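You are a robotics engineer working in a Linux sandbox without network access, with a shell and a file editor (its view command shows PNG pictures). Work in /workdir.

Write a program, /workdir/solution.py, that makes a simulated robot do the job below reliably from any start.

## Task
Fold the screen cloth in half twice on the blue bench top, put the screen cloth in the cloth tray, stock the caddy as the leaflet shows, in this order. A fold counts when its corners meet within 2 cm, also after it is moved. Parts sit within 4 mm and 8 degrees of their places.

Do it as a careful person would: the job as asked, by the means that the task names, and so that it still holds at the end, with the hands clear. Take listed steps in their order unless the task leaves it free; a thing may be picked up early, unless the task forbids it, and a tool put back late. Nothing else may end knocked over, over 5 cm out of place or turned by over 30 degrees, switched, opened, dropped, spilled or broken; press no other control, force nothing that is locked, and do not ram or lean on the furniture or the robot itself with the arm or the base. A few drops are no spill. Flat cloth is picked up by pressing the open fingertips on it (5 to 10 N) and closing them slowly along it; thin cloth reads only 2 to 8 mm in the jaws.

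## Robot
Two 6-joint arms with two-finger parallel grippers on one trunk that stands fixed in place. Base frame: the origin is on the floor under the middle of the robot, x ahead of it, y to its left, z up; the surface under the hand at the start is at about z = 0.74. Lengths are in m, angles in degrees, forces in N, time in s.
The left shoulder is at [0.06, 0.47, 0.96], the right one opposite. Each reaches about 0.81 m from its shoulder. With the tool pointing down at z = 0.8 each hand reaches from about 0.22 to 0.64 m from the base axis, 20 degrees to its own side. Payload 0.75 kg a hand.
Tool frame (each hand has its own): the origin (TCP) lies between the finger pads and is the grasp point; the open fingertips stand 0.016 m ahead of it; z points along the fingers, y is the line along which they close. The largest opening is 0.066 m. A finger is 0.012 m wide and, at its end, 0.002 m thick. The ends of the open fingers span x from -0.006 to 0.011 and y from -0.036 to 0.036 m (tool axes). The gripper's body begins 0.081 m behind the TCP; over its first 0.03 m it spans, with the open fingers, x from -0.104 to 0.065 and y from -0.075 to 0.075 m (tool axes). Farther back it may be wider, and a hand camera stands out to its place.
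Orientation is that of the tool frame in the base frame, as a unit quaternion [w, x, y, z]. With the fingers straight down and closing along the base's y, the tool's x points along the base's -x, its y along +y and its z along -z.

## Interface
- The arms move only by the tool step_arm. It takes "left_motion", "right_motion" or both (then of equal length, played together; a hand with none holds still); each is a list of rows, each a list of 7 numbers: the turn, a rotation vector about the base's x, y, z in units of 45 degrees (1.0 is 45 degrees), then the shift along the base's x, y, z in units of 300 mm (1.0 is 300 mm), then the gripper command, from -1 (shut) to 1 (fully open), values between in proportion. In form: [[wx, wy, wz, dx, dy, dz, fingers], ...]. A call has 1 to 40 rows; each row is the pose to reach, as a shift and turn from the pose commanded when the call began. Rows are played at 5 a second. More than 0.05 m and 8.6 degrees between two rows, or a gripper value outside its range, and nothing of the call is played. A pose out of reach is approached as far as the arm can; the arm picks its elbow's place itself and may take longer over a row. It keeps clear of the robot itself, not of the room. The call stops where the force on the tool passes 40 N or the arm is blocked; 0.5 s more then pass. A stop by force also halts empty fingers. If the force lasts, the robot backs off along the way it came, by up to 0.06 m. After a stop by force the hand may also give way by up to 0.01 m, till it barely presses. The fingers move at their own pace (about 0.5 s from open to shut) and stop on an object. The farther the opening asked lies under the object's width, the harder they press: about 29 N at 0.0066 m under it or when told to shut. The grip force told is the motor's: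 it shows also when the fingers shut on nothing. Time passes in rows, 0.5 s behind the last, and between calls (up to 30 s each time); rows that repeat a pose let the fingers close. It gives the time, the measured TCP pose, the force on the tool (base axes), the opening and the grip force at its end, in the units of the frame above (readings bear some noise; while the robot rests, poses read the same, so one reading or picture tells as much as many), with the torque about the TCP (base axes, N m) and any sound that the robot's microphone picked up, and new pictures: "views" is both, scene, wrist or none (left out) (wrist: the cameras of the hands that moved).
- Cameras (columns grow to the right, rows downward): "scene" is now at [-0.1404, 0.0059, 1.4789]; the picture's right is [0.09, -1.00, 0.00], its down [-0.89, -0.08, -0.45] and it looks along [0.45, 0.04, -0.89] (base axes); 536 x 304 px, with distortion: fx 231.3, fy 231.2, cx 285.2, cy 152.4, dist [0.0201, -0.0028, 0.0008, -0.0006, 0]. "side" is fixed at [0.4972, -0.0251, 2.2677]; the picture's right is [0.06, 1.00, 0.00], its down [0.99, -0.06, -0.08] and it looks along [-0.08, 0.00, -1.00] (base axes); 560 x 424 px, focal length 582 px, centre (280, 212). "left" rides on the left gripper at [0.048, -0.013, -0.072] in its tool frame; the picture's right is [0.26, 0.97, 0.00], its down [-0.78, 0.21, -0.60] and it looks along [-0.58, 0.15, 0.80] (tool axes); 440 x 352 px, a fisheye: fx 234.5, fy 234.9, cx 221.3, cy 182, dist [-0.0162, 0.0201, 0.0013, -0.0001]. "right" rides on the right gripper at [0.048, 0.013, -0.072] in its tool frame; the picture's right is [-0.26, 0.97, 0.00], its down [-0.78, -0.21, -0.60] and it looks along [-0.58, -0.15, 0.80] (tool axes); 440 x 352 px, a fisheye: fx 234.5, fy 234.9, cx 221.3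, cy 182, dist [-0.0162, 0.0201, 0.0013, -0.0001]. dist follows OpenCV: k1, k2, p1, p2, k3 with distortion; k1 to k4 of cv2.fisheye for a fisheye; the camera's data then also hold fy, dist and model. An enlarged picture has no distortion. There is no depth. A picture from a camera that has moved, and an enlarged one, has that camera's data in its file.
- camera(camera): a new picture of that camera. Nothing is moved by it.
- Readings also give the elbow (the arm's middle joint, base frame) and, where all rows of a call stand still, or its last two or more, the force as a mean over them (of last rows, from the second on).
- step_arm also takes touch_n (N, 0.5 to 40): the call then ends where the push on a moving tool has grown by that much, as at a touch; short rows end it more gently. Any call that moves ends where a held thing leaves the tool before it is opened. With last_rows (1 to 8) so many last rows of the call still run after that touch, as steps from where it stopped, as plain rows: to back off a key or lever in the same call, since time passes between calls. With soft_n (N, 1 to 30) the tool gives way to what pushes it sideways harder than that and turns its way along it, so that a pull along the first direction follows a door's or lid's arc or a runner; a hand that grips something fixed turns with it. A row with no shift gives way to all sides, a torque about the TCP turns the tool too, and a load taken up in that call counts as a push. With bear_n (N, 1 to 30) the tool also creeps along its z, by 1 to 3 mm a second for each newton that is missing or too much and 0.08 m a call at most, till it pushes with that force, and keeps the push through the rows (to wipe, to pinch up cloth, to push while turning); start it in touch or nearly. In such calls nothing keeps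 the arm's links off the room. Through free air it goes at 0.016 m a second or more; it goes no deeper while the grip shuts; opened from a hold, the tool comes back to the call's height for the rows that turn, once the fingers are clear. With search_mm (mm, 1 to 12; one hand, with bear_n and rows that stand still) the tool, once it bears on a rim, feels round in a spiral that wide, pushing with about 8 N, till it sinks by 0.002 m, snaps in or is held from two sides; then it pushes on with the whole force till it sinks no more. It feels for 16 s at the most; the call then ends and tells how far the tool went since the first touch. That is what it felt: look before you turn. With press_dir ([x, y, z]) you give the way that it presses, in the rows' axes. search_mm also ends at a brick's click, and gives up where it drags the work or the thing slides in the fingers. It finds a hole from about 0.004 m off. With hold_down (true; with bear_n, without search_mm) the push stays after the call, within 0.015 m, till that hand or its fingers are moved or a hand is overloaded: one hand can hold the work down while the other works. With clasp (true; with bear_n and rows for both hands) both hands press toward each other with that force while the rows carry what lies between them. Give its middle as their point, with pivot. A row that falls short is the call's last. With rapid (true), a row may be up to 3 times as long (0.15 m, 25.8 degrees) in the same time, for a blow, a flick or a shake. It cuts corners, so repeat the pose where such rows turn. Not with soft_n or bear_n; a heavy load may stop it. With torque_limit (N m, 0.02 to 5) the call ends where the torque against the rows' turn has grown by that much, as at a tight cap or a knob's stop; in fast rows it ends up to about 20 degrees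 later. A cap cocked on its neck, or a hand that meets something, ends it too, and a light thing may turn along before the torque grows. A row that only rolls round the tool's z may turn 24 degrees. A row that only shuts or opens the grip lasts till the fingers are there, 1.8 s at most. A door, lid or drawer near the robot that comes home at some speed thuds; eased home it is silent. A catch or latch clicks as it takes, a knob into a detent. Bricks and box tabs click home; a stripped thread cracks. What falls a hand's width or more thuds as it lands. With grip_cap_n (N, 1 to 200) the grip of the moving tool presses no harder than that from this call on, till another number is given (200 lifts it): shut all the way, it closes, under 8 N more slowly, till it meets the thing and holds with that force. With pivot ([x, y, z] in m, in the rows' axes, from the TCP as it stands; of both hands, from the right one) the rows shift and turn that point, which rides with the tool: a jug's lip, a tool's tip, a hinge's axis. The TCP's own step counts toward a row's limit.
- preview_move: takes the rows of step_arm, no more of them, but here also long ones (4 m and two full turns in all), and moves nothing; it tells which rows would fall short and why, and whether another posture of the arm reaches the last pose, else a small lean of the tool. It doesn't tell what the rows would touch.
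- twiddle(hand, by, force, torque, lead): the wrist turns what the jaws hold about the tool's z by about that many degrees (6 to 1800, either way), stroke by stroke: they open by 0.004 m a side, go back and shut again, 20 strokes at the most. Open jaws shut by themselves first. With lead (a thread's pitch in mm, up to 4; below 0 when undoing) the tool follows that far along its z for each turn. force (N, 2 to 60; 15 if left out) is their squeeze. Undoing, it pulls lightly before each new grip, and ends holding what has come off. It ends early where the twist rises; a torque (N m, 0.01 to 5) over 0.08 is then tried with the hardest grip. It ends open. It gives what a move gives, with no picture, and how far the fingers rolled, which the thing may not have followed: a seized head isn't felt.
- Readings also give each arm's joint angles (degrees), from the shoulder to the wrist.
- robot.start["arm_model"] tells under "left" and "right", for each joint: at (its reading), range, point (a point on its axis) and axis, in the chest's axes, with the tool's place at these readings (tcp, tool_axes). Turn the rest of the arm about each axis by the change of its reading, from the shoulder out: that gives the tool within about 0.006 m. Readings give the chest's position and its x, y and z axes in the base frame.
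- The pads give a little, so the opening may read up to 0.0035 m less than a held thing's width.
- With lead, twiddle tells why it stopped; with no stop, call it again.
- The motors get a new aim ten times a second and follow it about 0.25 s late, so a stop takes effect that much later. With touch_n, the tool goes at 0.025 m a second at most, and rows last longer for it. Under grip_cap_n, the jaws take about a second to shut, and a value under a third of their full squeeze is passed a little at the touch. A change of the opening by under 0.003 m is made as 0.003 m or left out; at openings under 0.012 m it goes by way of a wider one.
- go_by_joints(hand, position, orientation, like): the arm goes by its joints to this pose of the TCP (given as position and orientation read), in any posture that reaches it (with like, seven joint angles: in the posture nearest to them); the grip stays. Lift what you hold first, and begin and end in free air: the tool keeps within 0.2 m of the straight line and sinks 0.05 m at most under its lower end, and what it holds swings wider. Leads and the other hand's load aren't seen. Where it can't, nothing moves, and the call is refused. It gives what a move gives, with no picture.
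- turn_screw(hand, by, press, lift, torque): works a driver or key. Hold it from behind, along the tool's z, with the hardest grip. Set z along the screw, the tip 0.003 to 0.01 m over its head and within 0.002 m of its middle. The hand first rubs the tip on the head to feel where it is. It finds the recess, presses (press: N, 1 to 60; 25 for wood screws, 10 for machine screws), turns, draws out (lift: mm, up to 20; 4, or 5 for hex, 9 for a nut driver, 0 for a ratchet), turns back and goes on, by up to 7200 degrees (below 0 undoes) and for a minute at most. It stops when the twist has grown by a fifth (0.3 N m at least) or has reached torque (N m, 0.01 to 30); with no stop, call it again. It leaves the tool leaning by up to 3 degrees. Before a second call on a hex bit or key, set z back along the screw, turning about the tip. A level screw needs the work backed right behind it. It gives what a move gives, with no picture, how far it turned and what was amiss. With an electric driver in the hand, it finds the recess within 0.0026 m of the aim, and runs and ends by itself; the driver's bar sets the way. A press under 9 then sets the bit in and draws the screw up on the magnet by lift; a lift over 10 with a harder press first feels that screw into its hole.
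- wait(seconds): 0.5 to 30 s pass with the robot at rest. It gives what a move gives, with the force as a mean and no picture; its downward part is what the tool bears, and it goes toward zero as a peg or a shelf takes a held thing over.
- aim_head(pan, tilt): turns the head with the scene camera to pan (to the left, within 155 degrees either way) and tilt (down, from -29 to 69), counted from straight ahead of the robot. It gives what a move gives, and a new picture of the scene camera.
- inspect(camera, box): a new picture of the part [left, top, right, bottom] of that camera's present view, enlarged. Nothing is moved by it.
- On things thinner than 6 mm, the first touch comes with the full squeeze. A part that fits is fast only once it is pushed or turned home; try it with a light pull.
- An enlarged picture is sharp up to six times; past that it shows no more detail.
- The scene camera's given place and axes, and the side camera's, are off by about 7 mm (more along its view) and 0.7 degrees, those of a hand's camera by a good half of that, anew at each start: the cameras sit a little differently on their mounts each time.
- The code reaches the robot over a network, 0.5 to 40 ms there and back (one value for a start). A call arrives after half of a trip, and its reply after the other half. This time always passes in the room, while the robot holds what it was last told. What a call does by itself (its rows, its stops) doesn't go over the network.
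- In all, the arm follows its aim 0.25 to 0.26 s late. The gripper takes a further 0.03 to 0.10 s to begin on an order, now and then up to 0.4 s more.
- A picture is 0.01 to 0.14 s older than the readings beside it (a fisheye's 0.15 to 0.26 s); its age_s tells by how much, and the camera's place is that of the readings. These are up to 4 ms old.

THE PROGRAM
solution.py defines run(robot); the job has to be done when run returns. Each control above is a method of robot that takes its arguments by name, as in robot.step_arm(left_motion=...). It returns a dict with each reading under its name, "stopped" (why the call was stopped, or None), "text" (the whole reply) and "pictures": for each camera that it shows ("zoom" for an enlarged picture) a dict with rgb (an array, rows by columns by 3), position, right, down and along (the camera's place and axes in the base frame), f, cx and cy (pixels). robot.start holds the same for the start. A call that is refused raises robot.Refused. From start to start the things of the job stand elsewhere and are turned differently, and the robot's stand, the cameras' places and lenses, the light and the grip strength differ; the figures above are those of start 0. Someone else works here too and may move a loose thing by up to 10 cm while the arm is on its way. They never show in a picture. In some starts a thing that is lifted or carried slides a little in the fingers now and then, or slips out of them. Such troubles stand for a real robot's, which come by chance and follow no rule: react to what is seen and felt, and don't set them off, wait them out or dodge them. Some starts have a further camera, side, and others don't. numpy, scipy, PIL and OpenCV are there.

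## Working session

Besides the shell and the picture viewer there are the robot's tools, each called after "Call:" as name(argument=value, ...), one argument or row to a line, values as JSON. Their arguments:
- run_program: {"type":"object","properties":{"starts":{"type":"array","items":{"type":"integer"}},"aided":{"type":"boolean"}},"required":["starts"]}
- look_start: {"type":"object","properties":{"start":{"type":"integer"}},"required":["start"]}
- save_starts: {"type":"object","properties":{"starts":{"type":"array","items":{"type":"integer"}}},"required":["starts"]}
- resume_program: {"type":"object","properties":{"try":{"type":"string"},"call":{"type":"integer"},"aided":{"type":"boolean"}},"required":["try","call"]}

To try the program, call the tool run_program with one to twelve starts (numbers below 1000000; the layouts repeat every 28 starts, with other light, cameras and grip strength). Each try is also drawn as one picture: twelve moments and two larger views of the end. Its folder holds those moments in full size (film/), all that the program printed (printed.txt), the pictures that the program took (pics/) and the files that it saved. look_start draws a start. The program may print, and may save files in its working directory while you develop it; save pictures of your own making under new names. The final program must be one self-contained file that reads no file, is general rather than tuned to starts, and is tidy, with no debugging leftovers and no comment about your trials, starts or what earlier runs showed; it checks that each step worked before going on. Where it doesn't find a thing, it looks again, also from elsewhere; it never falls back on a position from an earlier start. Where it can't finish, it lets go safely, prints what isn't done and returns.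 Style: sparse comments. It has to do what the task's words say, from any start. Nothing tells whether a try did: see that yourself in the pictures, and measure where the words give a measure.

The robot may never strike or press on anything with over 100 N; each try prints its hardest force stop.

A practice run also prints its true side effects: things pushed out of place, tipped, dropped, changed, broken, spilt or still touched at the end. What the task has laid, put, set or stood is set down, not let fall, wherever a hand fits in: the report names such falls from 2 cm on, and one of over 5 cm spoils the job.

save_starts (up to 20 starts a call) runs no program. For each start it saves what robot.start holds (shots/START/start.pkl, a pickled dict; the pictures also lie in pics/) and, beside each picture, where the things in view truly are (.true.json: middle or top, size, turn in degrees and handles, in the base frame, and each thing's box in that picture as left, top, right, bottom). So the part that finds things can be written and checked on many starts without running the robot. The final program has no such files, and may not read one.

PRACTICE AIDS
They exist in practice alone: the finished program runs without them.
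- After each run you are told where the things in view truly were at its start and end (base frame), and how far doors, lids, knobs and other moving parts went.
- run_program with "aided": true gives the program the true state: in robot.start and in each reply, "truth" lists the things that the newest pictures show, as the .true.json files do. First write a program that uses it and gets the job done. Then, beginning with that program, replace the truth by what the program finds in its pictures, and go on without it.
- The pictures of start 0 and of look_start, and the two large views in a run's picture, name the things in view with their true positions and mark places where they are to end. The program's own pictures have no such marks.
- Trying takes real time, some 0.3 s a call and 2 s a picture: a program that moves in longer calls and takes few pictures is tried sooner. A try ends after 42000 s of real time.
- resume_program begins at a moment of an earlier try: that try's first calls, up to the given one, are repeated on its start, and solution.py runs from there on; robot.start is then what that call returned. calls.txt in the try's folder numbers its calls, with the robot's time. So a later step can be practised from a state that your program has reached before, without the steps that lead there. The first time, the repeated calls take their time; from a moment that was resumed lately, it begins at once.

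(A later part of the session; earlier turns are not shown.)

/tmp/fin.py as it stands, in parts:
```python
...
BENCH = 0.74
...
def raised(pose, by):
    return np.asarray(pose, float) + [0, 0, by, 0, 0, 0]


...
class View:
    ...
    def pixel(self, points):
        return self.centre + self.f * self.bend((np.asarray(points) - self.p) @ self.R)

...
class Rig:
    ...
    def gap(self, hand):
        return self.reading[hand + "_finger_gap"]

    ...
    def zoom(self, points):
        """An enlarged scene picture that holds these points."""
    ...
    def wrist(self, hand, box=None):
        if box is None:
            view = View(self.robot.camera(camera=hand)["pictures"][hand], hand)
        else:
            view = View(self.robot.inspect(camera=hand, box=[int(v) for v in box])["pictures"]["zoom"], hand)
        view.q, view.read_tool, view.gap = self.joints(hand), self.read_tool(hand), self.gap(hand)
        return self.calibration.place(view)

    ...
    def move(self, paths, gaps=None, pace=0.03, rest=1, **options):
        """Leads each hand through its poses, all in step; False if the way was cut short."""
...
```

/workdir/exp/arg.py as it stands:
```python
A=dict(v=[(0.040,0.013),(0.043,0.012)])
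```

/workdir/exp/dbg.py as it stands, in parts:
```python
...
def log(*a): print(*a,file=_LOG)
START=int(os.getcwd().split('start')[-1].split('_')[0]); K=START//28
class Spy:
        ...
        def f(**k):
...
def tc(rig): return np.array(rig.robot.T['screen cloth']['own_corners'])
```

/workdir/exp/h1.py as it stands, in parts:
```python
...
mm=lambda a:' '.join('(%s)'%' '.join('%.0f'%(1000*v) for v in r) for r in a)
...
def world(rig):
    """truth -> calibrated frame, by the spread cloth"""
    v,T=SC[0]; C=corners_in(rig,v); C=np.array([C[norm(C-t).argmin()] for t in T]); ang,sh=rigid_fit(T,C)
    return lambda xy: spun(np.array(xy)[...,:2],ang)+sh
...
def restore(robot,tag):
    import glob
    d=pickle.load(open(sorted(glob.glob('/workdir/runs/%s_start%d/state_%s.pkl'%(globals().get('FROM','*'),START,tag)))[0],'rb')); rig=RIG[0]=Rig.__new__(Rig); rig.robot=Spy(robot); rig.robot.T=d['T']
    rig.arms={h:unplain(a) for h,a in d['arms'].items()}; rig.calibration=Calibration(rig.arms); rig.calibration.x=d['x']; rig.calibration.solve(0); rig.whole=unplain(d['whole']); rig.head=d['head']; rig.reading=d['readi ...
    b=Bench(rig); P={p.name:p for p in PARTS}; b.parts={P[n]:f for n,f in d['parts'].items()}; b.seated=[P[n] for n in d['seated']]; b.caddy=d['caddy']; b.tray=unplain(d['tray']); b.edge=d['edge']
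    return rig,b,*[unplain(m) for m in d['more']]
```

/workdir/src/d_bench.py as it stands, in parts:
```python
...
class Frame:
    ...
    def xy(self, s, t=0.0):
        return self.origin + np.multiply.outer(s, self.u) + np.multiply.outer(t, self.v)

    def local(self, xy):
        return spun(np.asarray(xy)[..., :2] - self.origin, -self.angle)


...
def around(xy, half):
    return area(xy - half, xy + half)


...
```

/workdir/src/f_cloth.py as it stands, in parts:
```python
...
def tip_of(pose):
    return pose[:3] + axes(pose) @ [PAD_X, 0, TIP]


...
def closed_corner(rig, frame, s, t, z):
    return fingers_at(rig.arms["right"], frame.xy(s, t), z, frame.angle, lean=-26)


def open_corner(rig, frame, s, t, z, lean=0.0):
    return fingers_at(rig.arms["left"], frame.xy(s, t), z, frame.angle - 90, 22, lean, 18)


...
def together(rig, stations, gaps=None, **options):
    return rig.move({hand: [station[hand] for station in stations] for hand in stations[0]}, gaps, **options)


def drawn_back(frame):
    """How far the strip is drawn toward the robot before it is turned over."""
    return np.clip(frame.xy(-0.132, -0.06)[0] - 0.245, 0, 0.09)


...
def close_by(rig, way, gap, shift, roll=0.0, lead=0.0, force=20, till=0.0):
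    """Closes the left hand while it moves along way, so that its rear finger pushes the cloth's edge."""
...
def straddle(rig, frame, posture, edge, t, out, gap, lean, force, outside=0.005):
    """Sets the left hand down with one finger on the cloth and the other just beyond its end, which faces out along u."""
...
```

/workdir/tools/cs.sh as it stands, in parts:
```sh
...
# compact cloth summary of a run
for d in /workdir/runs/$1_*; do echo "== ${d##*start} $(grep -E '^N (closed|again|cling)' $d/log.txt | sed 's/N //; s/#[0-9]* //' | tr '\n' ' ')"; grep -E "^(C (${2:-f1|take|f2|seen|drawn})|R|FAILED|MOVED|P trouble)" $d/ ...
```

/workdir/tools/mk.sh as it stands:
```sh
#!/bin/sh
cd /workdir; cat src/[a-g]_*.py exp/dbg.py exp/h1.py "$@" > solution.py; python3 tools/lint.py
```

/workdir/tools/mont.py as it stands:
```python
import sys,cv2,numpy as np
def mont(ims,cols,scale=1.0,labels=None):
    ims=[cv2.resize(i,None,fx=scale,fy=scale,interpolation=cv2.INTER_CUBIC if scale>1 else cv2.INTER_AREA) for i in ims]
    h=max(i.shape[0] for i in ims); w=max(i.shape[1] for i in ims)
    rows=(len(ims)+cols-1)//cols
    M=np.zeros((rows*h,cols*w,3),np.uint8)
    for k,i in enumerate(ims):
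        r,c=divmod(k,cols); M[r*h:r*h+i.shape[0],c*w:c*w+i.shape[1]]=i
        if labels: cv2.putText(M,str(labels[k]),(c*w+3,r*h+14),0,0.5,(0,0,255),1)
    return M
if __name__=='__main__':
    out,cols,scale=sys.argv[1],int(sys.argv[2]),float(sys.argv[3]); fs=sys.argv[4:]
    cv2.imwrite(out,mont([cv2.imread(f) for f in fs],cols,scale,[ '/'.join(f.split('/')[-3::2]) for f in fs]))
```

View /workdir/v/a.png

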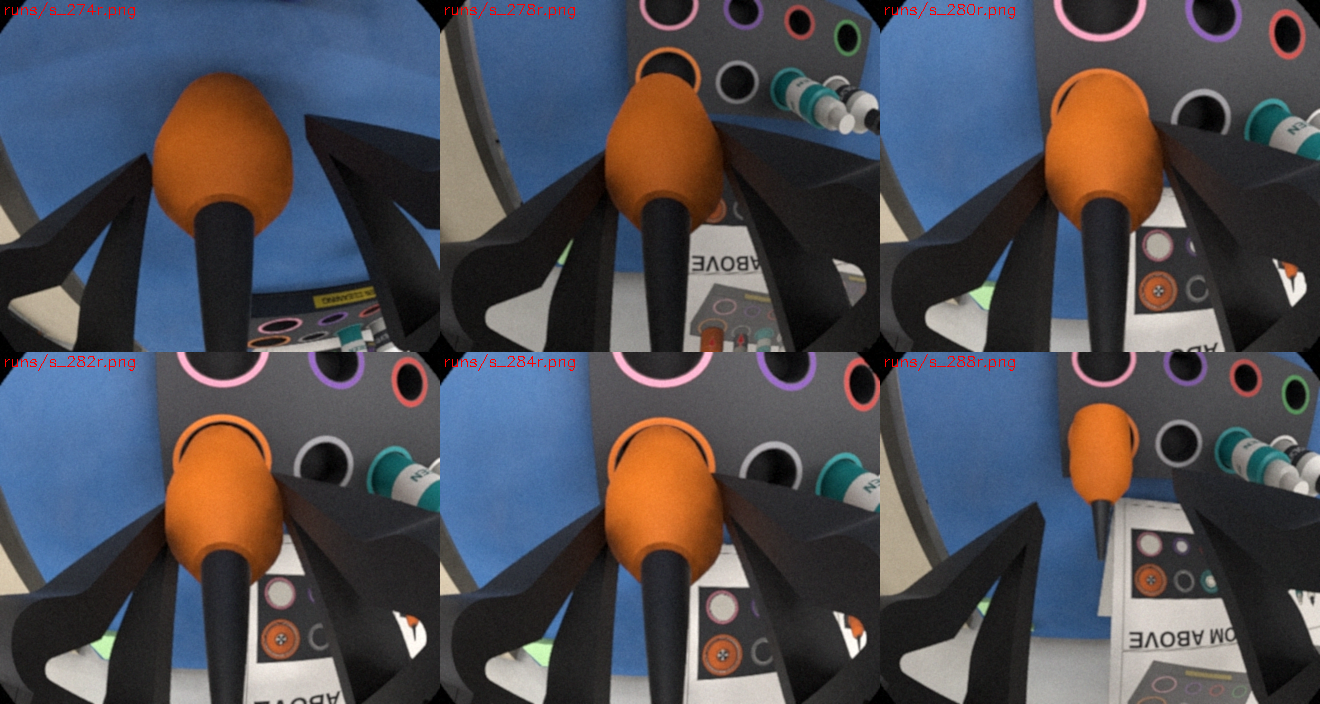

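```bash
cd /workdir && for s in 391 394 396 390 388 397; do n=$(grep '^C take' runs/185_start$s/log.txt | sed 's/.*#\([0-9]*\).*/\1/'); printf "runs/185_start$s/s_%03dl.png " $((n-1)); done > /tmp/l; for s in 391 394 396; do n=$(grep '^C take' runs/185_start$s/log.txt | sed 's/.*#\([0-9]*\).*/\1/'); printf "runs/185_start$s/s_%03dz.png " $((n+1)); done >> /tmp/l; cat /tmp/l; python3 tools/mont.py v/a.png 3 1 $(cat /tmp/l)
```

```text
runs/185_start391/s_075l.png runs/185_start394/s_075l.png runs/185_start396/s_087l.png runs/185_start390/s_074l.png runs/185_start388/s_076l.png runs/185_start397/s_087l.png runs/185_start391/s_077z.png runs/185_start394/s_077z.png runs/185_start396/s_089z.png [ WARN:0@0.007] global loadsave.cpp:275 findDecoder imread_('runs/185_start391/s_075l.png'): can't open/read file: check file path/integrity
[ WARN:0@0.007] global loadsave.cpp:275 findDecoder imread_('runs/185_start394/s_075l.png'): can't open/read file: check file path/integrity
[ WARN:0@0.007] global loadsave.cpp:275 findDecoder imread_('runs/185_start396/s_087l.png'): can't open/read file: check file path/integrity
[ WARN:0@0.007] global loadsave.cpp:275 findDecoder imread_('runs/185_start390/s_074l.png'): can't open/read file: check file path/integrity
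[ WARN:0@0.007] global loadsave.cpp:275 findDecoder imread_('runs/185_start388/s_076l.png'): can't open/read file: check file path/integrity
[ WARN:0@0.007] global loadsave.cpp:275 findDecoder imread_('runs/185_start397/s_087l.png'): can't open/read file: check file path/integrity
Traceback (most recent call last):
  File "/workdir/tools/mont.py", line 13, in <module>
    cv2.imwrite(out,mont([cv2.imread(f) for f in fs],cols,scale,[ '/'.join(f.split('/')[-3::2]) for f in fs]))
                    ~~~~^^^^^^^^^^^^^^^^^^^^^^^^^^^^^^^^^^^^^^^^^^^^^^^^^^^^^^^^^^^^^^^^^^^^^^^^^^^^^^^^^^^^^
  File "/workdir/tools/mont.py", line 3, in mont
    ims=[cv2.resize(i,None,fx=scale,fy=scale,interpolation=cv2.INTER_CUBIC if scale>1 else cv2.INTER_AREA) for i in ims]
         ~~~~~~~~~~^^^^^^^^^^^^^^^^^^^^^^^^^^^^^^^^^^^^^^^^^^^^^^^^^^^^^^^^^^^^^^^^^^^^^^^^^^^^^^^^^^^^^^^
cv2.error: OpenCV(4.12.0) /io/opencv/modules/imgproc/src/resize.cpp:4208: error: (-215:Assertion failed) !ssize.empty() in function 'resize'
```

View /workdir/v/a.png

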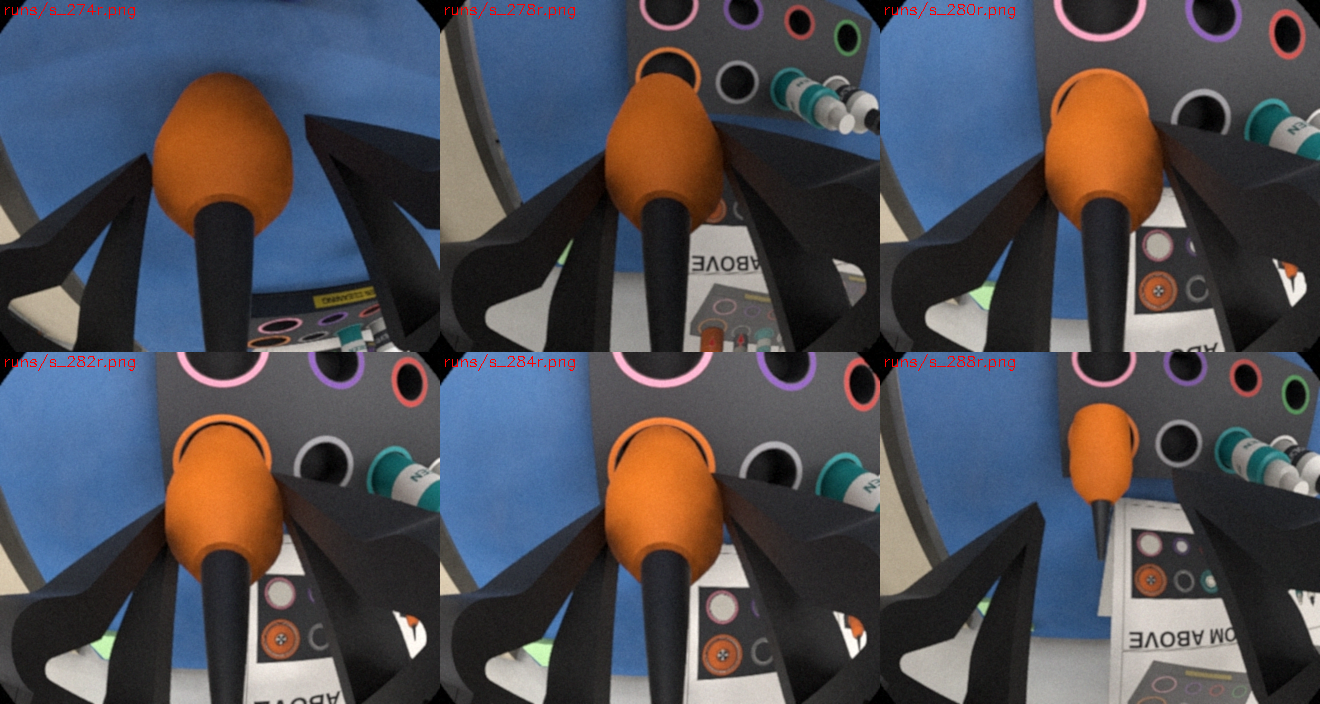

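```bash
cd /workdir && for s in 391 394 396 390 388 397; do n=$(grep '^C take' runs/185_start$s/log.txt | sed 's/.*#\([0-9]*\).*/\1/'); printf "runs/185_start$s/s_%03dl.png " $((n)); done > /tmp/l; for s in 391 394 396; do n=$(grep '^C take' runs/185_start$s/log.txt | sed 's/.*#\([0-9]*\).*/\1/'); printf "runs/185_start$s/s_%03dz.png " $((n+1)); done >> /tmp/l; python3 tools/mont.py v/b.png 3 1 $(cat /tmp/l) && echo ok
```

```text
ok
```

View /workdir/v/b.png

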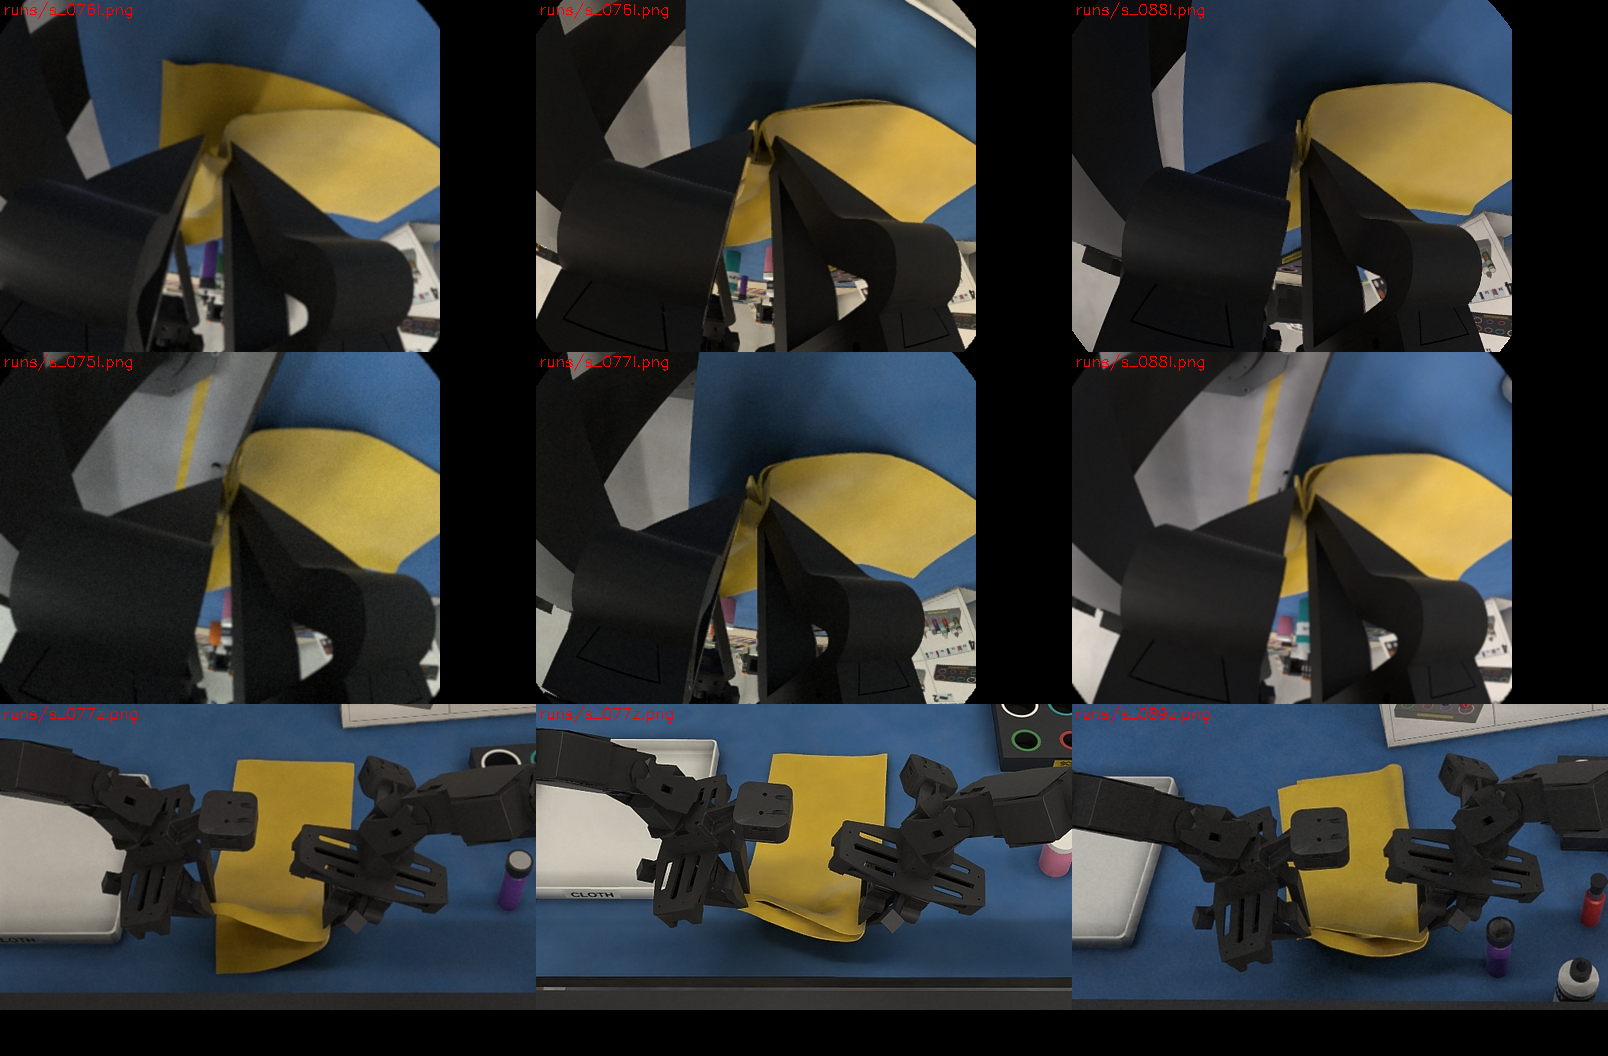

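```bash
cd /workdir && for s in 392 399 397; do grep -E '^N (cling|pinch)|^C (far|f2)' runs/185_start$s/log.txt | cut -c1-120; done; for s in 392 399; do for n in $(grep '^N cling' runs/185_start$s/log.txt | sed 's/.*#\([0-9]*\).*/\1/' | sed -n '1p;3p'); do printf "runs/185_start$s/s_%03dr.png " $n; done;  n=$(grep '^C f2' runs/185_start$s/log.txt | sed 's/.*#\([0-9]*\).*/\1/'); printf "runs/185_start$s/s_%03dz.png " $((n+1)); done > /tmp/l; python3 tools/mont.py v/b.png 3 1 $(cat /tmp/l) && echo ok
```

```text
N pinch #69 [0.0025, 0.0025] [ 1.4 -1.7] [ 0.5 -1.6] -0.0 1.4
C far #96 (-3 12 1) (-0 6 3) c3,c2 (121 71) (22 69) [134.   74.3] [122.8  81.4]
N cling #105 [1.  0.2]
N cling #110 [1.  0.2]
N cling #115 [1. 0.]
C f2 #120 (1 6 2) (13 3 16) (14 -14 23) max 32 top 30 c3 (120 75 0) 
N pinch #46 [0.0025, 0.0025] [-1.2 -0. ] [-1.2 -2.3] -0.0 1.3
C far #74 (2 8 1) (-0 5 5) c3,c2 (129 55) (29 59) [138.1  62.2] [132.9  61.7]
N cling #83 [1. 0.]
N cling #88 [1.  0.8]
N cling #93 [1.  0.7]
C f2 #98 (3 8 2) (22 -2 11) (23 -9 14) max 29 top 32 c3 (127 56 0) 
N pinch #63 [0.0058, 0.0054] [ 0.6 -1.7] [0.2 0. ] -0.0 2.2
C far #91 (0 11 1) (0 3 6) c3,c2 (98 62) (4 58) [108.7  61.2] [100.4  72.3]
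N cling #100 [0.3 0. ]
C f2 #101 (0 11 1) (6 10 15) (0 5 20) max 21 top 23 c3 (98 62 0) 
ok
```

View /workdir/v/b.png

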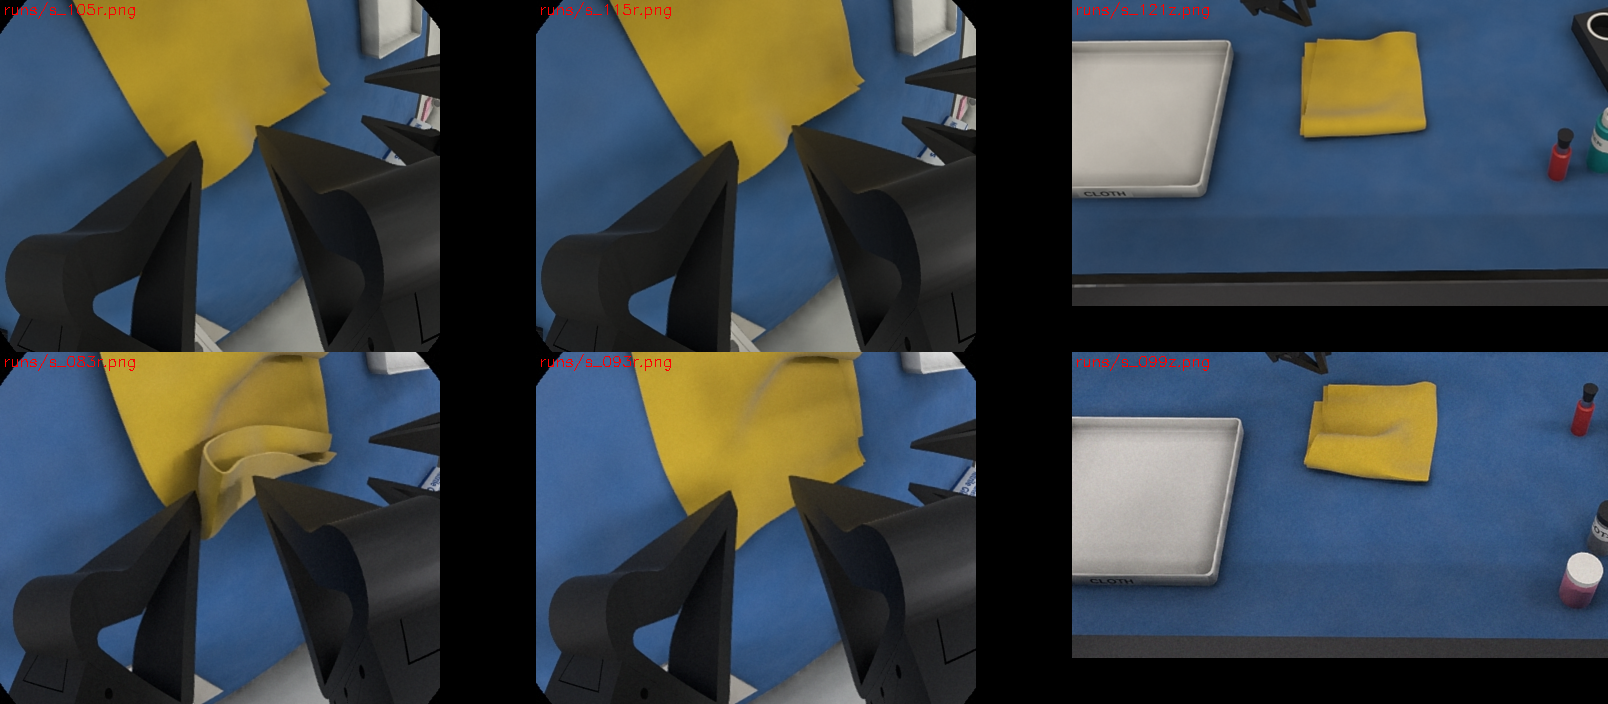

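```bash
cd /workdir && cat > tools/tab.py <<'E'
import sys,glob,re
for r in sys.argv[1:]:
  for d in sorted(glob.glob(f'/workdir/runs/{r}_*')):
    L=open(d+'/log.txt').read().split('\n'); g=lambda p:[l for l in L if l.startswith(p)]
    num=lambda l:[float(x) for x in re.findall(r'-?\d+\.?\d*',re.sub(r'#\d+|c3|c2|^. f\d','',l))]
    try:
        p=num(g('N pinch')[-1]); t=num(g('C take')[-1]); f=num(g('C far')[-1]); f2=num(g('C f2')[-1]); la=num(g('N laid')[-1]); s=num(g('C seen')[0]); f1=num(g('C f1')[0])
        print(d[-3:],'pin %.1f %.1f'%(p[0]*1e3,p[1]*1e3),'laid %.1f'%(la[1]*1e3),'back %2.0f'%t[-1],'gap %.1f'%t[-2],'f1 c0 %3.0f %3.0f c1 %3.0f %3.0f'%(f1[0],f1[1],f1[3],f1[4]),'| c0 %3.0f %3.0f'%(t[0],t[1]),'far-c3 %3.0f %3.0f'%(f[-2]-f[6],f[-1]-f[7]),'| seen c0 %3.0f %3.0f c1 %3.0f %3.0f c2 %3.0f %3.0f %3.0f'%(s[0],s[1],s[3],s[4],s[6],s[7],s[8]),len(g('N cling')))
    except Exception as e: print(d[-3:],e)
E
python3 tools/tab.py 173 184 185
```

```text
364 pin 7.8 2.4 laid 2.4 back 27 gap 5.1 f1 c0   2  10 c1   1   5 | c0   1   9 far-c3   3   9 | seen c0   2   9 c1   3   7 c2  -1   3  15 1
365 pin 2.3 2.6 laid 2.3 back 27 gap 4.6 f1 c0   3   6 c1   3   5 | c0  -6  17 far-c3   1  16 | seen c0  -4  14 c1  11  14 c2  -1   9  16 1
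366 pin 2.5 2.5 laid 2.5 back 25 gap 4.7 f1 c0   2   8 c1   1   4 | c0  -9  23 far-c3  -6  22 | seen c0  -6  16 c1   4  13 c2  -8  11  14 3
367 pin 2.7 2.7 laid 2.3 back 27 gap 4.6 f1 c0   4   4 c1   3   3 | c0  -4  11 far-c3  -0  10 | seen c0  -4   9 c1   5   7 c2  -4   5  15 1
368 pin 2.6 2.6 laid 2.6 back 54 gap 6.2 f1 c0   3   8 c1   1   3 | c0   0   8 far-c3   1   8 | seen c0   0   9 c1  10   7 c2   3   6  15 1
369 pin 2.2 2.4 laid 2.4 back 64 gap 4.2 f1 c0   2  12 c1  20  -7 | c0  -3  17 far-c3  -0  15 | seen c0   1  11 c1  -3   2 c2  -0  16  13 2
370 pin 2.5 2.5 laid 2.5 back 90 gap 3.8 f1 c0   4   8 c1   3   5 | c0   3   7 far-c3   6   7 | seen c0   3   7 c1   3   8 c2   2   2  16 1
371 pin 2.4 2.4 laid 2.4 back 34 gap 3.7 f1 c0   4   5 c1   3   4 | c0   1   6 far-c3   2   5 | seen c0   1   6 c1   1   1 c2  -5   1  15 1
372 pin 2.4 2.4 laid 2.4 back 34 gap 4.2 f1 c0   4   3 c1   3   3 | c0   2   2 far-c3   4   2 | seen c0   2   3 c1  11  -4 c2   6  -5  14 1
373 pin 2.4 2.4 laid 2.4 back 34 gap 4.8 f1 c0   3   5 c1   2   7 | c0 -10  14 far-c3  -0  13 | seen c0  -6  12 c1  14  10 c2   2   9  13 1
374 pin 2.3 2.3 laid 2.3 back 82 gap 4.4 f1 c0   4   7 c1   1   5 | c0   2   7 far-c3   3   7 | seen c0   2   7 c1  -0   9 c2  -3   5  15 1
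375 pin 2.5 2.5 laid 2.3 back 33 gap 4.3 f1 c0   2   7 c1   1   2 | c0  -2   9 far-c3   2   8 | seen c0  -1  10 c1  11  11 c2   1   8  20 1
376 pin 2.4 2.4 laid 2.4 back 36 gap 8.4 f1 c0   4   5 c1   3   6 | c0   2   4 far-c3   5   4 | seen c0   2   5 c1   6   4 c2  -4  -1  14 1
377 pin 2.5 2.5 laid 2.3 back 26 gap 4.3 f1 c0   2   9 c1   1   2 | c0 -11  26 far-c3  -9  24 | seen c0 -12  24 c1   0  25 c2 -13  25  11 1
378 pin 2.4 2.4 laid 2.4 back 60 gap 3.8 f1 c0   4   5 c1   4   6 | c0   1   7 far-c3   5   6 | seen c0   2   6 c1   7   7 c2   2  -1  15 1
379 pin 2.3 2.3 laid 2.3 back 32 gap 4.7 f1 c0   5   5 c1   4   8 | c0   4   4 far-c3   6   5 | seen c0   4   5 c1   3   2 c2  -1  -0  13 1
380 pin 2.3 2.3 laid 2.3 back 34 gap 4.6 f1 c0   4   7 c1   4   8 | c0   2   6 far-c3   5   6 | seen c0   3   6 c1   4   5 c2  -1  -1  15 1
381 pin 2.4 2.4 laid 2.4 back 34 gap 3.8 f1 c0   5   5 c1   5   5 | c0   3   4 far-c3   5   4 | seen c0   3   4 c1   7   0 c2   3   0  14 1
382 pin 2.6 2.6 laid 2.6 back 27 gap 5.8 f1 c0   2  10 c1   2   2 | c0  -4  14 far-c3   1  11 | seen c0  -2  12 c1   7   9 c2   2   6  15 3
383 pin 2.3 2.5 laid 2.3 back 46 gap 4.6 f1 c0   4   8 c1   3   6 | c0   2   8 far-c3   5   6 | seen c0   1   8 c1   5   5 c2   2   2  14 1
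384 pin 2.3 2.3 laid 2.2 back 27 gap 4.4 f1 c0   4   6 c1   2   3 | c0  -3  12 far-c3   2  10 | seen c0  -3  10 c1   6  10 c2  -1   9  15 1
385 pin 2.5 2.5 laid 2.5 back 51 gap 4.5 f1 c0   2  10 c1   1   3 | c0  -7  21 far-c3  -2  20 | seen c0  -6  20 c1   5  24 c2  -7  28  11 1
386 pin 2.6 2.6 laid 2.6 back 27 gap 6.3 f1 c0   6   4 c1   4   3 | c0   2   4 far-c3   4   4 | seen c0   7   2 c1   6  -3 c2   0  -6  15 1
387 pin 2.4 2.4 laid 2.4 back 34 gap 8.6 f1 c0   4   9 c1   1   2 | c0  -2  12 far-c3   1  11 | seen c0  -1  11 c1   5   5 c2  -2   1  14 1
388 pin 2.5 2.4 laid 2.4 back 34 gap 6.9 f1 c0   2   6 c1   1   3 | c0   1   6 far-c3   4   4 | seen c0   1   6 c1   7   5 c2   5   2  14 1
390 pin 2.5 2.5 laid 2.5 back 70 gap 4.4 f1 c0   3   8 c1   2   2 | c0  -6  12 far-c3   2  10 | seen c0  -4   9 c1   8   9 c2   6   7  14 1
391 pin 2.5 2.5 laid 2.5 back 32 gap 8.7 f1 c0   3   3 c1   2   3 | c0   1   5 far-c3   4   5 | seen c0   1   4 c1  11  -2 c2 -153 -69   9 1
392 pin 2.5 2.5 laid 2.2 back 27 gap 5.0 f1 c0   3   7 c1   3   6 | c0  -3  12 far-c3   2  10 | seen c0   1   6 c1  16   4 c2  15 -12  21 3
393 pin 2.2 2.5 laid 2.5 back 27 gap 3.0 f1 c0   4   5 c1   3   3 | c0   2   6 far-c3   4   5 | seen c0   2   6 c1   6  -2 c2   2  -6  15 1
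394 pin 2.4 2.5 laid 2.4 back 27 gap 8.6 f1 c0   3   5 c1   2   2 | c0  -0   6 far-c3   4   5 | seen c0  -1   7 c1   4   3 c2   2  -1  13 1
395 pin 2.6 2.6 laid 2.6 back 27 gap 2.9 f1 c0   4   7 c1   4   5 | c0   1   8 far-c3   4   7 | seen c0   1   8 c1  10   3 c2   3  -1  14 1
396 pin 2.7 2.7 laid 2.7 back 50 gap 4.2 f1 c0   3   5 c1   1   3 | c0 -12  24 far-c3  -7  22 | seen c0 -11  19 c1  10  20 c2   4  20  13 1
397 pin 5.8 5.4 laid 2.4 back 64 gap 6.7 f1 c0   3  11 c1   1   3 | c0  -1  11 far-c3   2  10 | seen c0   0  11 c1  10  10 c2   5   8  15 1
398 pin 2.5 2.5 laid 2.5 back 90 gap 6.7 f1 c0   4   9 c1   3   6 | c0  -0   9 far-c3   5   7 | seen c0  -0   9 c1  14   2 c2   7  -2  16 1
399 pin 2.5 2.5 laid 2.5 back 27 gap 4.7 f1 c0   4   8 c1   1   5 | c0   3   8 far-c3   4   7 | seen c0   3   8 c1  24  -1 c2  24  -8  10 3
400 pin 2.6 2.6 laid 2.6 back 27 gap 3.8 f1 c0   4   9 c1   3   9 | c0   0  10 far-c3   4   9 | seen c0   1  10 c1  13   8 c2  11  -2  13 1
```

```bash
cd /workdir && cat exp/e60.py; cat tools/r60.sh tools/arg2.sh; grep -H SAVE.strip runs/18[45]_*/log.txt | sed 's/runs.//; s/.log.txt:SAVE strip//' | tr '\n' ';'; grep -E '^N (near|land)' runs/185_start39[06]/log.txt runs/184_start38[24]/log.txt | head -20 | cut -c1-120
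```

```text
FROM='113' if START<348 else '150' if START<360 else '173'
RUN=int(os.getcwd().split('/')[-1].split('_')[0])
if 'v' in A: A=dict(A,**A['v'][((RUN-A['base'])//A.get('n',3))%len(A['v'])])
def tips(rig,tag):
    v=rig.wrist('left'); p=v.pixel(tip_of(rig.pose('left'))); h=75
    z=rig.wrist('left',[p[0]-h*1.25,p[1]-h*1.1,p[0]+h*1.25,p[1]+h*.9]); cv2.imwrite('t_%s.png'%tag,z.rgb[...,::-1].astype(np.uint8))
def run(robot):
    rig,bench,frame,corner=restore(robot,'strip'); gap=A.get('gap',0.044); inset=A.get('inset',0.014)
    def tell(tag):
        rig.zoom(around(frame.xy(0.0),0.2)); Q=tc(rig)[[3,0,1,2]]; L=np.c_[frame.local(world(rig)(Q)),Q[:,2]-0.741]; p=rig.pose('left'); g=rig.gap('left')
        s=frame.local(tip_of(p)); log(tag,mm([L[1]-L[0],L[2]-L[3],L[0,:2],L[3]]),'rear %.1f gap %.1f z %.1f roll %.1f'%((s[0]-g/2)*1000,g*1000,(tip_of(p)[2]-BENCH)*1000,p[5]))
        tips(rig,tag)
    held, back = frame.local(tip_of(rig.pose("right"))), drawn_back(frame)
    straddle(rig, frame, open_corner, corner[0], corner[1] - inset, -1, gap, A.get('lean',2.7), A.get('force',8),A.get('outside',0.005))
    g1=A.get('g1',0.015); way=frame.u; lead=A.get('lead',0.004)
    rig.push({'left':[[0,0,0,*at(way*((gap-g1)/2*part+lead*min(1,3*part)),0),gap+(g1-gap)*part] for part in np.r_[np.linspace(0,1,8)[1:],1]]},grip_cap_n=20); tell('a')
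    p=rig.pose('left')
    rig.move({'left':raised(p,A.get('rise',0.003))},pace=0.002); tell('b')
    rig.move({'left':p+[*way*A.get('shift',-0.003),A.get('rise',0.003),0,0,0]},{'left':0.0},pace=0.002,rest=3); tell('c')
    t, ahead = corner[1] - inset, frame.local(tip_of(rig.pose("left")))[0] - held[0]
    def both(s, z, ahead, aside=0.0):
        return {"left": open_corner(rig, frame, s + ahead, t + aside, z), "right": closed_corner(rig, frame, s, held[1] + 0.004 + aside, z)}
    together(rig, [both(held[0] + 0.005, 0.03, ahead),both(held[0] - back + 0.02, 0.06, ahead + A.get('more',0.004))], pace=0.01, rest=2); tell('d')
#!/bin/sh
cd /workdir; for r in $(seq $1 $2); do echo "== $(ls -d runs/${r}_* | cut -d/ -f2)"; grep -v "^N land" runs/${r}_*/log.txt | cut -c1-100; done; python3 tools/mont.py v/a.png ${3:-4} 0.5 $(for r in $(seq $1 $2); do ls runs/${r}_*/t_?.png; done)
#!/bin/sh
cd /workdir; echo "A=dict($2)" > exp/arg.py; tools/mk.sh exp/arg.py exp/$1.py
184_start376 59;184_start377 64;184_start378 77;184_start379 64;184_start380 62;184_start381 59;184_start382 78;184_start383 60;184_start384 61;184_start385 82;184_start386 72;184_start387 85;185_start388 66;185_start390 63;185_start391 60;185_start392 82;185_start393 68;185_start394 61;185_start395 60;185_start396 75;185_start397 76;185_start398 76;185_start399 59;185_start400 77;runs/185_start390/log.txt:N near #62 [-148.7   68.3]
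runs/185_start390/log.txt:N land #69 [-5.5  2.6] None 3.9 3.2
runs/185_start390/log.txt:N land #116 [-9.4 -4.3] -11.9 3.0 -5.2
runs/185_start396/log.txt:N near #74 [-150.4   66.9]
runs/185_start396/log.txt:N land #82 [-4.3  3.4] None 4.0 3.2
runs/185_start396/log.txt:N land #134 [-8.6 -4.9] -8.9 2.2 -5.1
runs/184_start382/log.txt:N near #77 [-155.2   65.9]
runs/184_start382/log.txt:N land #83 [-5.   2.8] None 4.7 3.1
runs/184_start382/log.txt:N land #141 [-10.2  -4.7] None 4.0 -5.0
runs/184_start384/log.txt:N near #60 [-149.9   70.4]
runs/184_start384/log.txt:N land #67 [-4.9  3.3] None 3.6 3.1
runs/184_start384/log.txt:N land #115 [-9.6 -4.6] -11.9 1.7 -4.9
```

```bash
cd /workdir && cat > exp/e62.py <<'E'
FROM='184' if START<388 else '185'
RUN=int(os.getcwd().split('/')[-1].split('_')[0])
if 'v' in A: A=dict(A,**A['v'][((RUN-A['base'])//A.get('n',3))%len(A['v'])])
def tips(rig,tag):
    v=rig.wrist('left'); p=v.pixel(tip_of(rig.pose('left'))); h=75
    z=rig.wrist('left',[p[0]-h*1.25,p[1]-h*1.1,p[0]+h*1.25,p[1]+h*.9]); cv2.imwrite('t_%s.png'%tag,z.rgb[...,::-1].astype(np.uint8))
def run(robot):
    rig,bench,frame,corner=restore(robot,'strip'); gap=A.get('gap',0.04); inset=A.get('inset',0.014); loose=A.get('loose',0.013)
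    def tell(tag):
        rig.zoom(around(frame.xy(0.0),0.2)); Q=tc(rig)[[3,0,1,2]]; L=np.c_[frame.local(world(rig)(Q)),Q[:,2]-0.741]; p=rig.pose('left'); g=rig.gap('left')
        s=frame.local(tip_of(p)); log(tag,mm([L[1]-L[0],L[2]-L[3],L[0,:2],L[3]]),'rear %.1f gap %.1f z %.1f R %s'%((s[0]-g/2)*1000,g*1000,(tip_of(p)[2]-BENCH)*1000,mm([frame.local(tip_of(rig.pose('right')))])))
        if tag in A.get('pics','abcdef'): tips(rig,tag)
    held, back = frame.local(tip_of(rig.pose("right"))), drawn_back(frame)
    straddle(rig, frame, open_corner, corner[0], corner[1] - inset, -1, gap, A.get('lean',2.7), A.get('force',8),A.get('outside',0.005))
    close_by(rig, frame.u, gap, (gap - loose) / 2, lead=A.get('lead',0.004), till=loose); tell('a')
    pose = raised(rig.pose("left"), A.get('rise',0.003))
    rig.move({"left": pose}, pace=0.002)
    rig.move({"left": pose + [*A.get('shift',-0.003) * frame.u, 0, 0, 0, 0]}, {"left": 0.0}, pace=0.002, rest=3); tell('b')
    t, ahead = corner[1] - inset, frame.local(tip_of(rig.pose("left")))[0] - held[0]
    def both(s, z, ahead, aside=0.0):
        return {"left": open_corner(rig, frame, s + ahead, t + aside, z), "right": closed_corner(rig, frame, s, held[1] + 0.004 + aside, z)}
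    together(rig, [both(held[0] + A.get('fw',0.005), 0.03, ahead+A.get('more1',0))], pace=0.01); tell('c')
    together(rig, [both(held[0] - back + 0.02, 0.06, ahead + A.get('more',0.004),-A.get('diag',0)*back)], pace=0.01, rest=2); tell('d')
E
tools/arg2.sh e62 "x=0"
```

```text
(no output)
```

Call:
resume_program(
  try="185_start396",
  call=75,
  aided=true,
)

```text
start 396: the program ran to its end; ended at 159 s after 23 calls; force stops 0; side effects: cs cloth is still touched; picture: runs/186_start396/film.png
truly, at the start (base frame, m): screen cloth middle [0.408, 0.162, 0.741], its own corners [[0.249, 0.301, 0.741], [0.268, 0.004, 0.741], [0.566, 0.028, 0.742], [0.545, 0.316, 0.741]], 100% lying open; blue bench top top [0.535, 0.125, 0.74], turned -90.0 degrees; cloth tray inside top [0.385, 0.46, 0.744], turned -90.0 degrees; cleaning caddy middle [0.465, -0.237, 0.754], turned -92.0 degrees; solvent bottle middle [0.212, -0.112, 0.793], turned -21.0 degrees; screen spray middle [0.48, -0.032, 0.794], turned -90.0 degrees; finger cot tube middle [0.293, -0.414, 0.775], turned 147.0 degrees; air blower middle [0.338, -0.203, 0.794], turned -84.0 degrees; swab tube middle [0.289, -0.329, 0.783], turned 60.0 degrees; lens brush middle [0.314, -0.14, 0.78], turned -93.0 degrees; inspection torch middle [0.256, -0.038, 0.782], turned 156.0 degrees; sticker tub middle [0.225, -0.371, 0.769], turned -43.0 degrees; leaflet middle [0.702, -0.089, 0.873], turned -78.0 degrees
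truly, at the end (base frame, m): screen cloth middle [0.373, 0.122, 0.757], its own corners [[0.497, 0.223, 0.742], [0.259, 0.165, 0.807], [0.26, 0.164, 0.8], [0.502, 0.214, 0.741]], 46% lying open; blue bench top top [0.535, 0.125, 0.74], turned -90.0 degrees; cloth tray inside top [0.385, 0.46, 0.744], turned -90.0 degrees; cleaning caddy middle [0.465, -0.237, 0.754], turned -92.0 degrees; solvent bottle middle [0.212, -0.112, 0.793], turned -21.0 degrees; screen spray middle [0.576, -0.4, 0.794], turned -128.0 degrees; finger cot tube middle [0.293, -0.414, 0.775], turned 147.0 degrees; air blower middle [0.338, -0.203, 0.794], turned -84.0 degrees; swab tube middle [0.289, -0.329, 0.783], turned 60.0 degrees; lens brush middle [0.314, -0.14, 0.78], turned -93.0 degrees; inspection torch middle [0.256, -0.038, 0.782], turned 156.0 degrees; sticker tub middle [0.225, -0.371, 0.769], turned -43.0 degrees; cloth tray middle [0.385, 0.46, 0.752], turned -90.0 degrees; leaflet middle [0.702, -0.089, 0.873], turned -78.0 degrees
```

Call:
resume_program(
  try="185_start390",
  call=63,
  aided=true,
)

```text
start 390: the program ran to its end; ended at 127 s after 22 calls; force stops 0; side effects: cs cloth is still touched; picture: runs/187_start390/film.png
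truly, at the start (base frame, m): screen cloth middle [0.482, 0.06, 0.741], its own corners [[0.323, 0.198, 0.741], [0.343, -0.098, 0.741], [0.64, -0.073, 0.742], [0.619, 0.214, 0.741]], 100% lying open; blue bench top top [0.635, 0.025, 0.74], turned -90.0 degrees; cloth tray inside top [0.485, 0.36, 0.744], turned -90.0 degrees; cleaning caddy middle [0.604, -0.38, 0.754], turned 75.0 degrees; solvent bottle middle [0.412, -0.305, 0.793], turned 83.0 degrees; screen spray middle [0.473, -0.381, 0.794], turned 127.0 degrees; finger cot tube middle [0.458, -0.194, 0.775], turned 31.0 degrees; air blower middle [0.422, -0.475, 0.794], turned -167.0 degrees; swab tube middle [0.301, -0.421, 0.783], turned -62.0 degrees; lens brush middle [0.645, -0.109, 0.78], turned 153.0 degrees; inspection torch middle [0.476, -0.254, 0.782], turned -149.0 degrees; sticker tub middle [0.372, -0.154, 0.769], turned 71.0 degrees; cloth tray middle [0.485, 0.36, 0.752], turned -90.0 degrees
truly, at the end (base frame, m): screen cloth middle [0.382, 0.104, 0.758], its own corners [[0.523, 0.183, 0.742], [0.267, 0.166, 0.811], [0.268, 0.163, 0.796], [0.522, 0.175, 0.741]], 47% lying open; blue bench top top [0.635, 0.025, 0.74], turned -90.0 degrees; cloth tray inside top [0.485, 0.36, 0.744], turned -90.0 degrees; cleaning caddy middle [0.604, -0.38, 0.754], turned 75.0 degrees; solvent bottle middle [0.412, -0.305, 0.793], turned 83.0 degrees; screen spray middle [0.473, -0.381, 0.794], turned 127.0 degrees; finger cot tube middle [0.458, -0.194, 0.775], turned 31.0 degrees; air blower middle [0.422, -0.475, 0.794], turned -167.0 degrees; swab tube middle [0.301, -0.421, 0.783], turned -62.0 degrees; lens brush middle [0.645, -0.109, 0.78], turned 153.0 degrees; inspection torch middle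 [0.476, -0.254, 0.782], turned -149.0 degrees; sticker tub middle [0.372, -0.154, 0.769], turned 71.0 degrees; cloth tray middle [0.485, 0.36, 0.752], turned -90.0 degrees
```

Call:
resume_program(
  try="185_start391",
  call=60,
  aided=true,
)

```text
start 391: the program ran to its end; ended at 124 s after 23 calls; force stops 0; side effects: cs cloth is still touched; picture: runs/188_start391/film.png
truly, at the start (base frame, m): screen cloth middle [0.394, 0.067, 0.741], its own corners [[0.219, 0.186, 0.741], [0.274, -0.107, 0.741], [0.567, -0.047, 0.742], [0.512, 0.236, 0.741]], 100% lying open; blue bench top top [0.535, 0.025, 0.74], turned -90.0 degrees; cloth tray inside top [0.385, 0.36, 0.744], turned -90.0 degrees; cleaning caddy middle [0.486, -0.272, 0.754], turned -84.0 degrees; solvent bottle middle [0.353, -0.366, 0.793], turned -72.0 degrees; screen spray middle [0.224, -0.494, 0.794], turned -83.0 degrees; finger cot tube middle [0.303, -0.444, 0.775], turned 75.0 degrees; air blower middle [0.4, -0.517, 0.794], turned 96.0 degrees; swab tube middle [0.355, -0.255, 0.783], turned -151.0 degrees; lens brush middle [0.351, -0.315, 0.78], turned 90.0 degrees; inspection torch middle [0.328, -0.171, 0.782], turned 86.0 degrees; sticker tub middle [0.22, -0.246, 0.769], turned -54.0 degrees; cloth tray middle [0.385, 0.36, 0.752], turned -90.0 degrees; leaflet middle [0.713, -0.184, 0.873], turned -84.0 degrees
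truly, at the end (base frame, m): screen cloth middle [0.39, 0.082, 0.758], its own corners [[0.539, 0.146, 0.742], [0.281, 0.155, 0.811], [0.283, 0.152, 0.797], [0.536, 0.143, 0.741]], 47% lying open; blue bench top top [0.535, 0.025, 0.74], turned -90.0 degrees; cloth tray inside top [0.385, 0.36, 0.744], turned -90.0 degrees; cleaning caddy middle [0.486, -0.272, 0.754], turned -84.0 degrees; solvent bottle middle [0.353, -0.366, 0.793], turned -72.0 degrees; screen spray middle [0.224, -0.494, 0.794], turned -83.0 degrees; finger cot tube middle [0.303, -0.444, 0.775], turned 75.0 degrees; air blower middle [0.4, -0.517, 0.794], turned 96.0 degrees; swab tube middle [0.355, -0.255, 0.783], turned -151.0 degrees; lens brush middle [0.351, -0.315, 0.78], turned 90.0 degrees; inspection torch middle [0.328, -0.171, 0.782], turned 86.0 degrees; sticker tub middle [0.22, -0.246, 0.769], turned -54.0 degrees; cloth tray middle [0.385, 0.36, 0.752], turned -90.0 degrees
```

Call:
resume_program(
  try="184_start384",
  call=61,
  aided=true,
)

```text
start 384: the program ran to its end; ended at 123 s after 23 calls; force stops 0; side effects: cs cloth is still touched; picture: runs/189_start384/film.png
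truly, at the start (base frame, m): screen cloth middle [0.37, 0.07, 0.741], its own corners [[0.224, 0.223, 0.741], [0.217, -0.075, 0.741], [0.515, -0.077, 0.742], [0.52, 0.211, 0.741]], 100% lying open; blue bench top top [0.535, 0.025, 0.74], turned -90.0 degrees; cloth tray inside top [0.385, 0.36, 0.744], turned -90.0 degrees; cleaning caddy middle [0.467, -0.262, 0.754], turned 93.0 degrees; solvent bottle middle [0.257, -0.424, 0.793], turned 174.0 degrees; screen spray middle [0.313, -0.149, 0.794], turned 85.0 degrees; finger cot tube middle [0.232, -0.357, 0.775], turned 167.0 degrees; air blower middle [0.338, -0.209, 0.794], turned -83.0 degrees; swab tube middle [0.231, -0.295, 0.783], turned 140.0 degrees; lens brush middle [0.286, -0.298, 0.78], turned 160.0 degrees; inspection torch middle [0.346, -0.378, 0.782], turned -127.0 degrees; sticker tub middle [0.342, -0.321, 0.769], turned -13.0 degrees; leaflet middle [0.695, -0.257, 0.873], turned -85.0 degrees; cloth tray middle [0.385, 0.36, 0.752], turned -90.0 degrees
truly, at the end (base frame, m): screen cloth middle [0.39, 0.09, 0.759], its own corners [[0.535, 0.158, 0.742], [0.284, 0.164, 0.804], [0.284, 0.161, 0.797], [0.537, 0.146, 0.742]], 46% lying open; blue bench top top [0.535, 0.025, 0.74], turned -90.0 degrees; cloth tray inside top [0.385, 0.36, 0.744], turned -90.0 degrees; cleaning caddy middle [0.467, -0.262, 0.754], turned 93.0 degrees; solvent bottle middle [0.257, -0.424, 0.793], turned 174.0 degrees; screen spray middle [0.313, -0.149, 0.794], turned 85.0 degrees; finger cot tube middle [0.232, -0.357, 0.775], turned 167.0 degrees; air blower middle [0.338, -0.209, 0.794], turned -83.0 degrees; swab tube middle [0.231, -0.295, 0.783], turned 140.0 degrees; lens brush middle [0.286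, -0.298, 0.78], turned 160.0 degrees; inspection torch middle [0.346, -0.378, 0.782], turned -127.0 degrees; sticker tub middle [0.342, -0.321, 0.769], turned -13.0 degrees; cloth tray middle [0.385, 0.36, 0.752], turned -90.0 degrees
```

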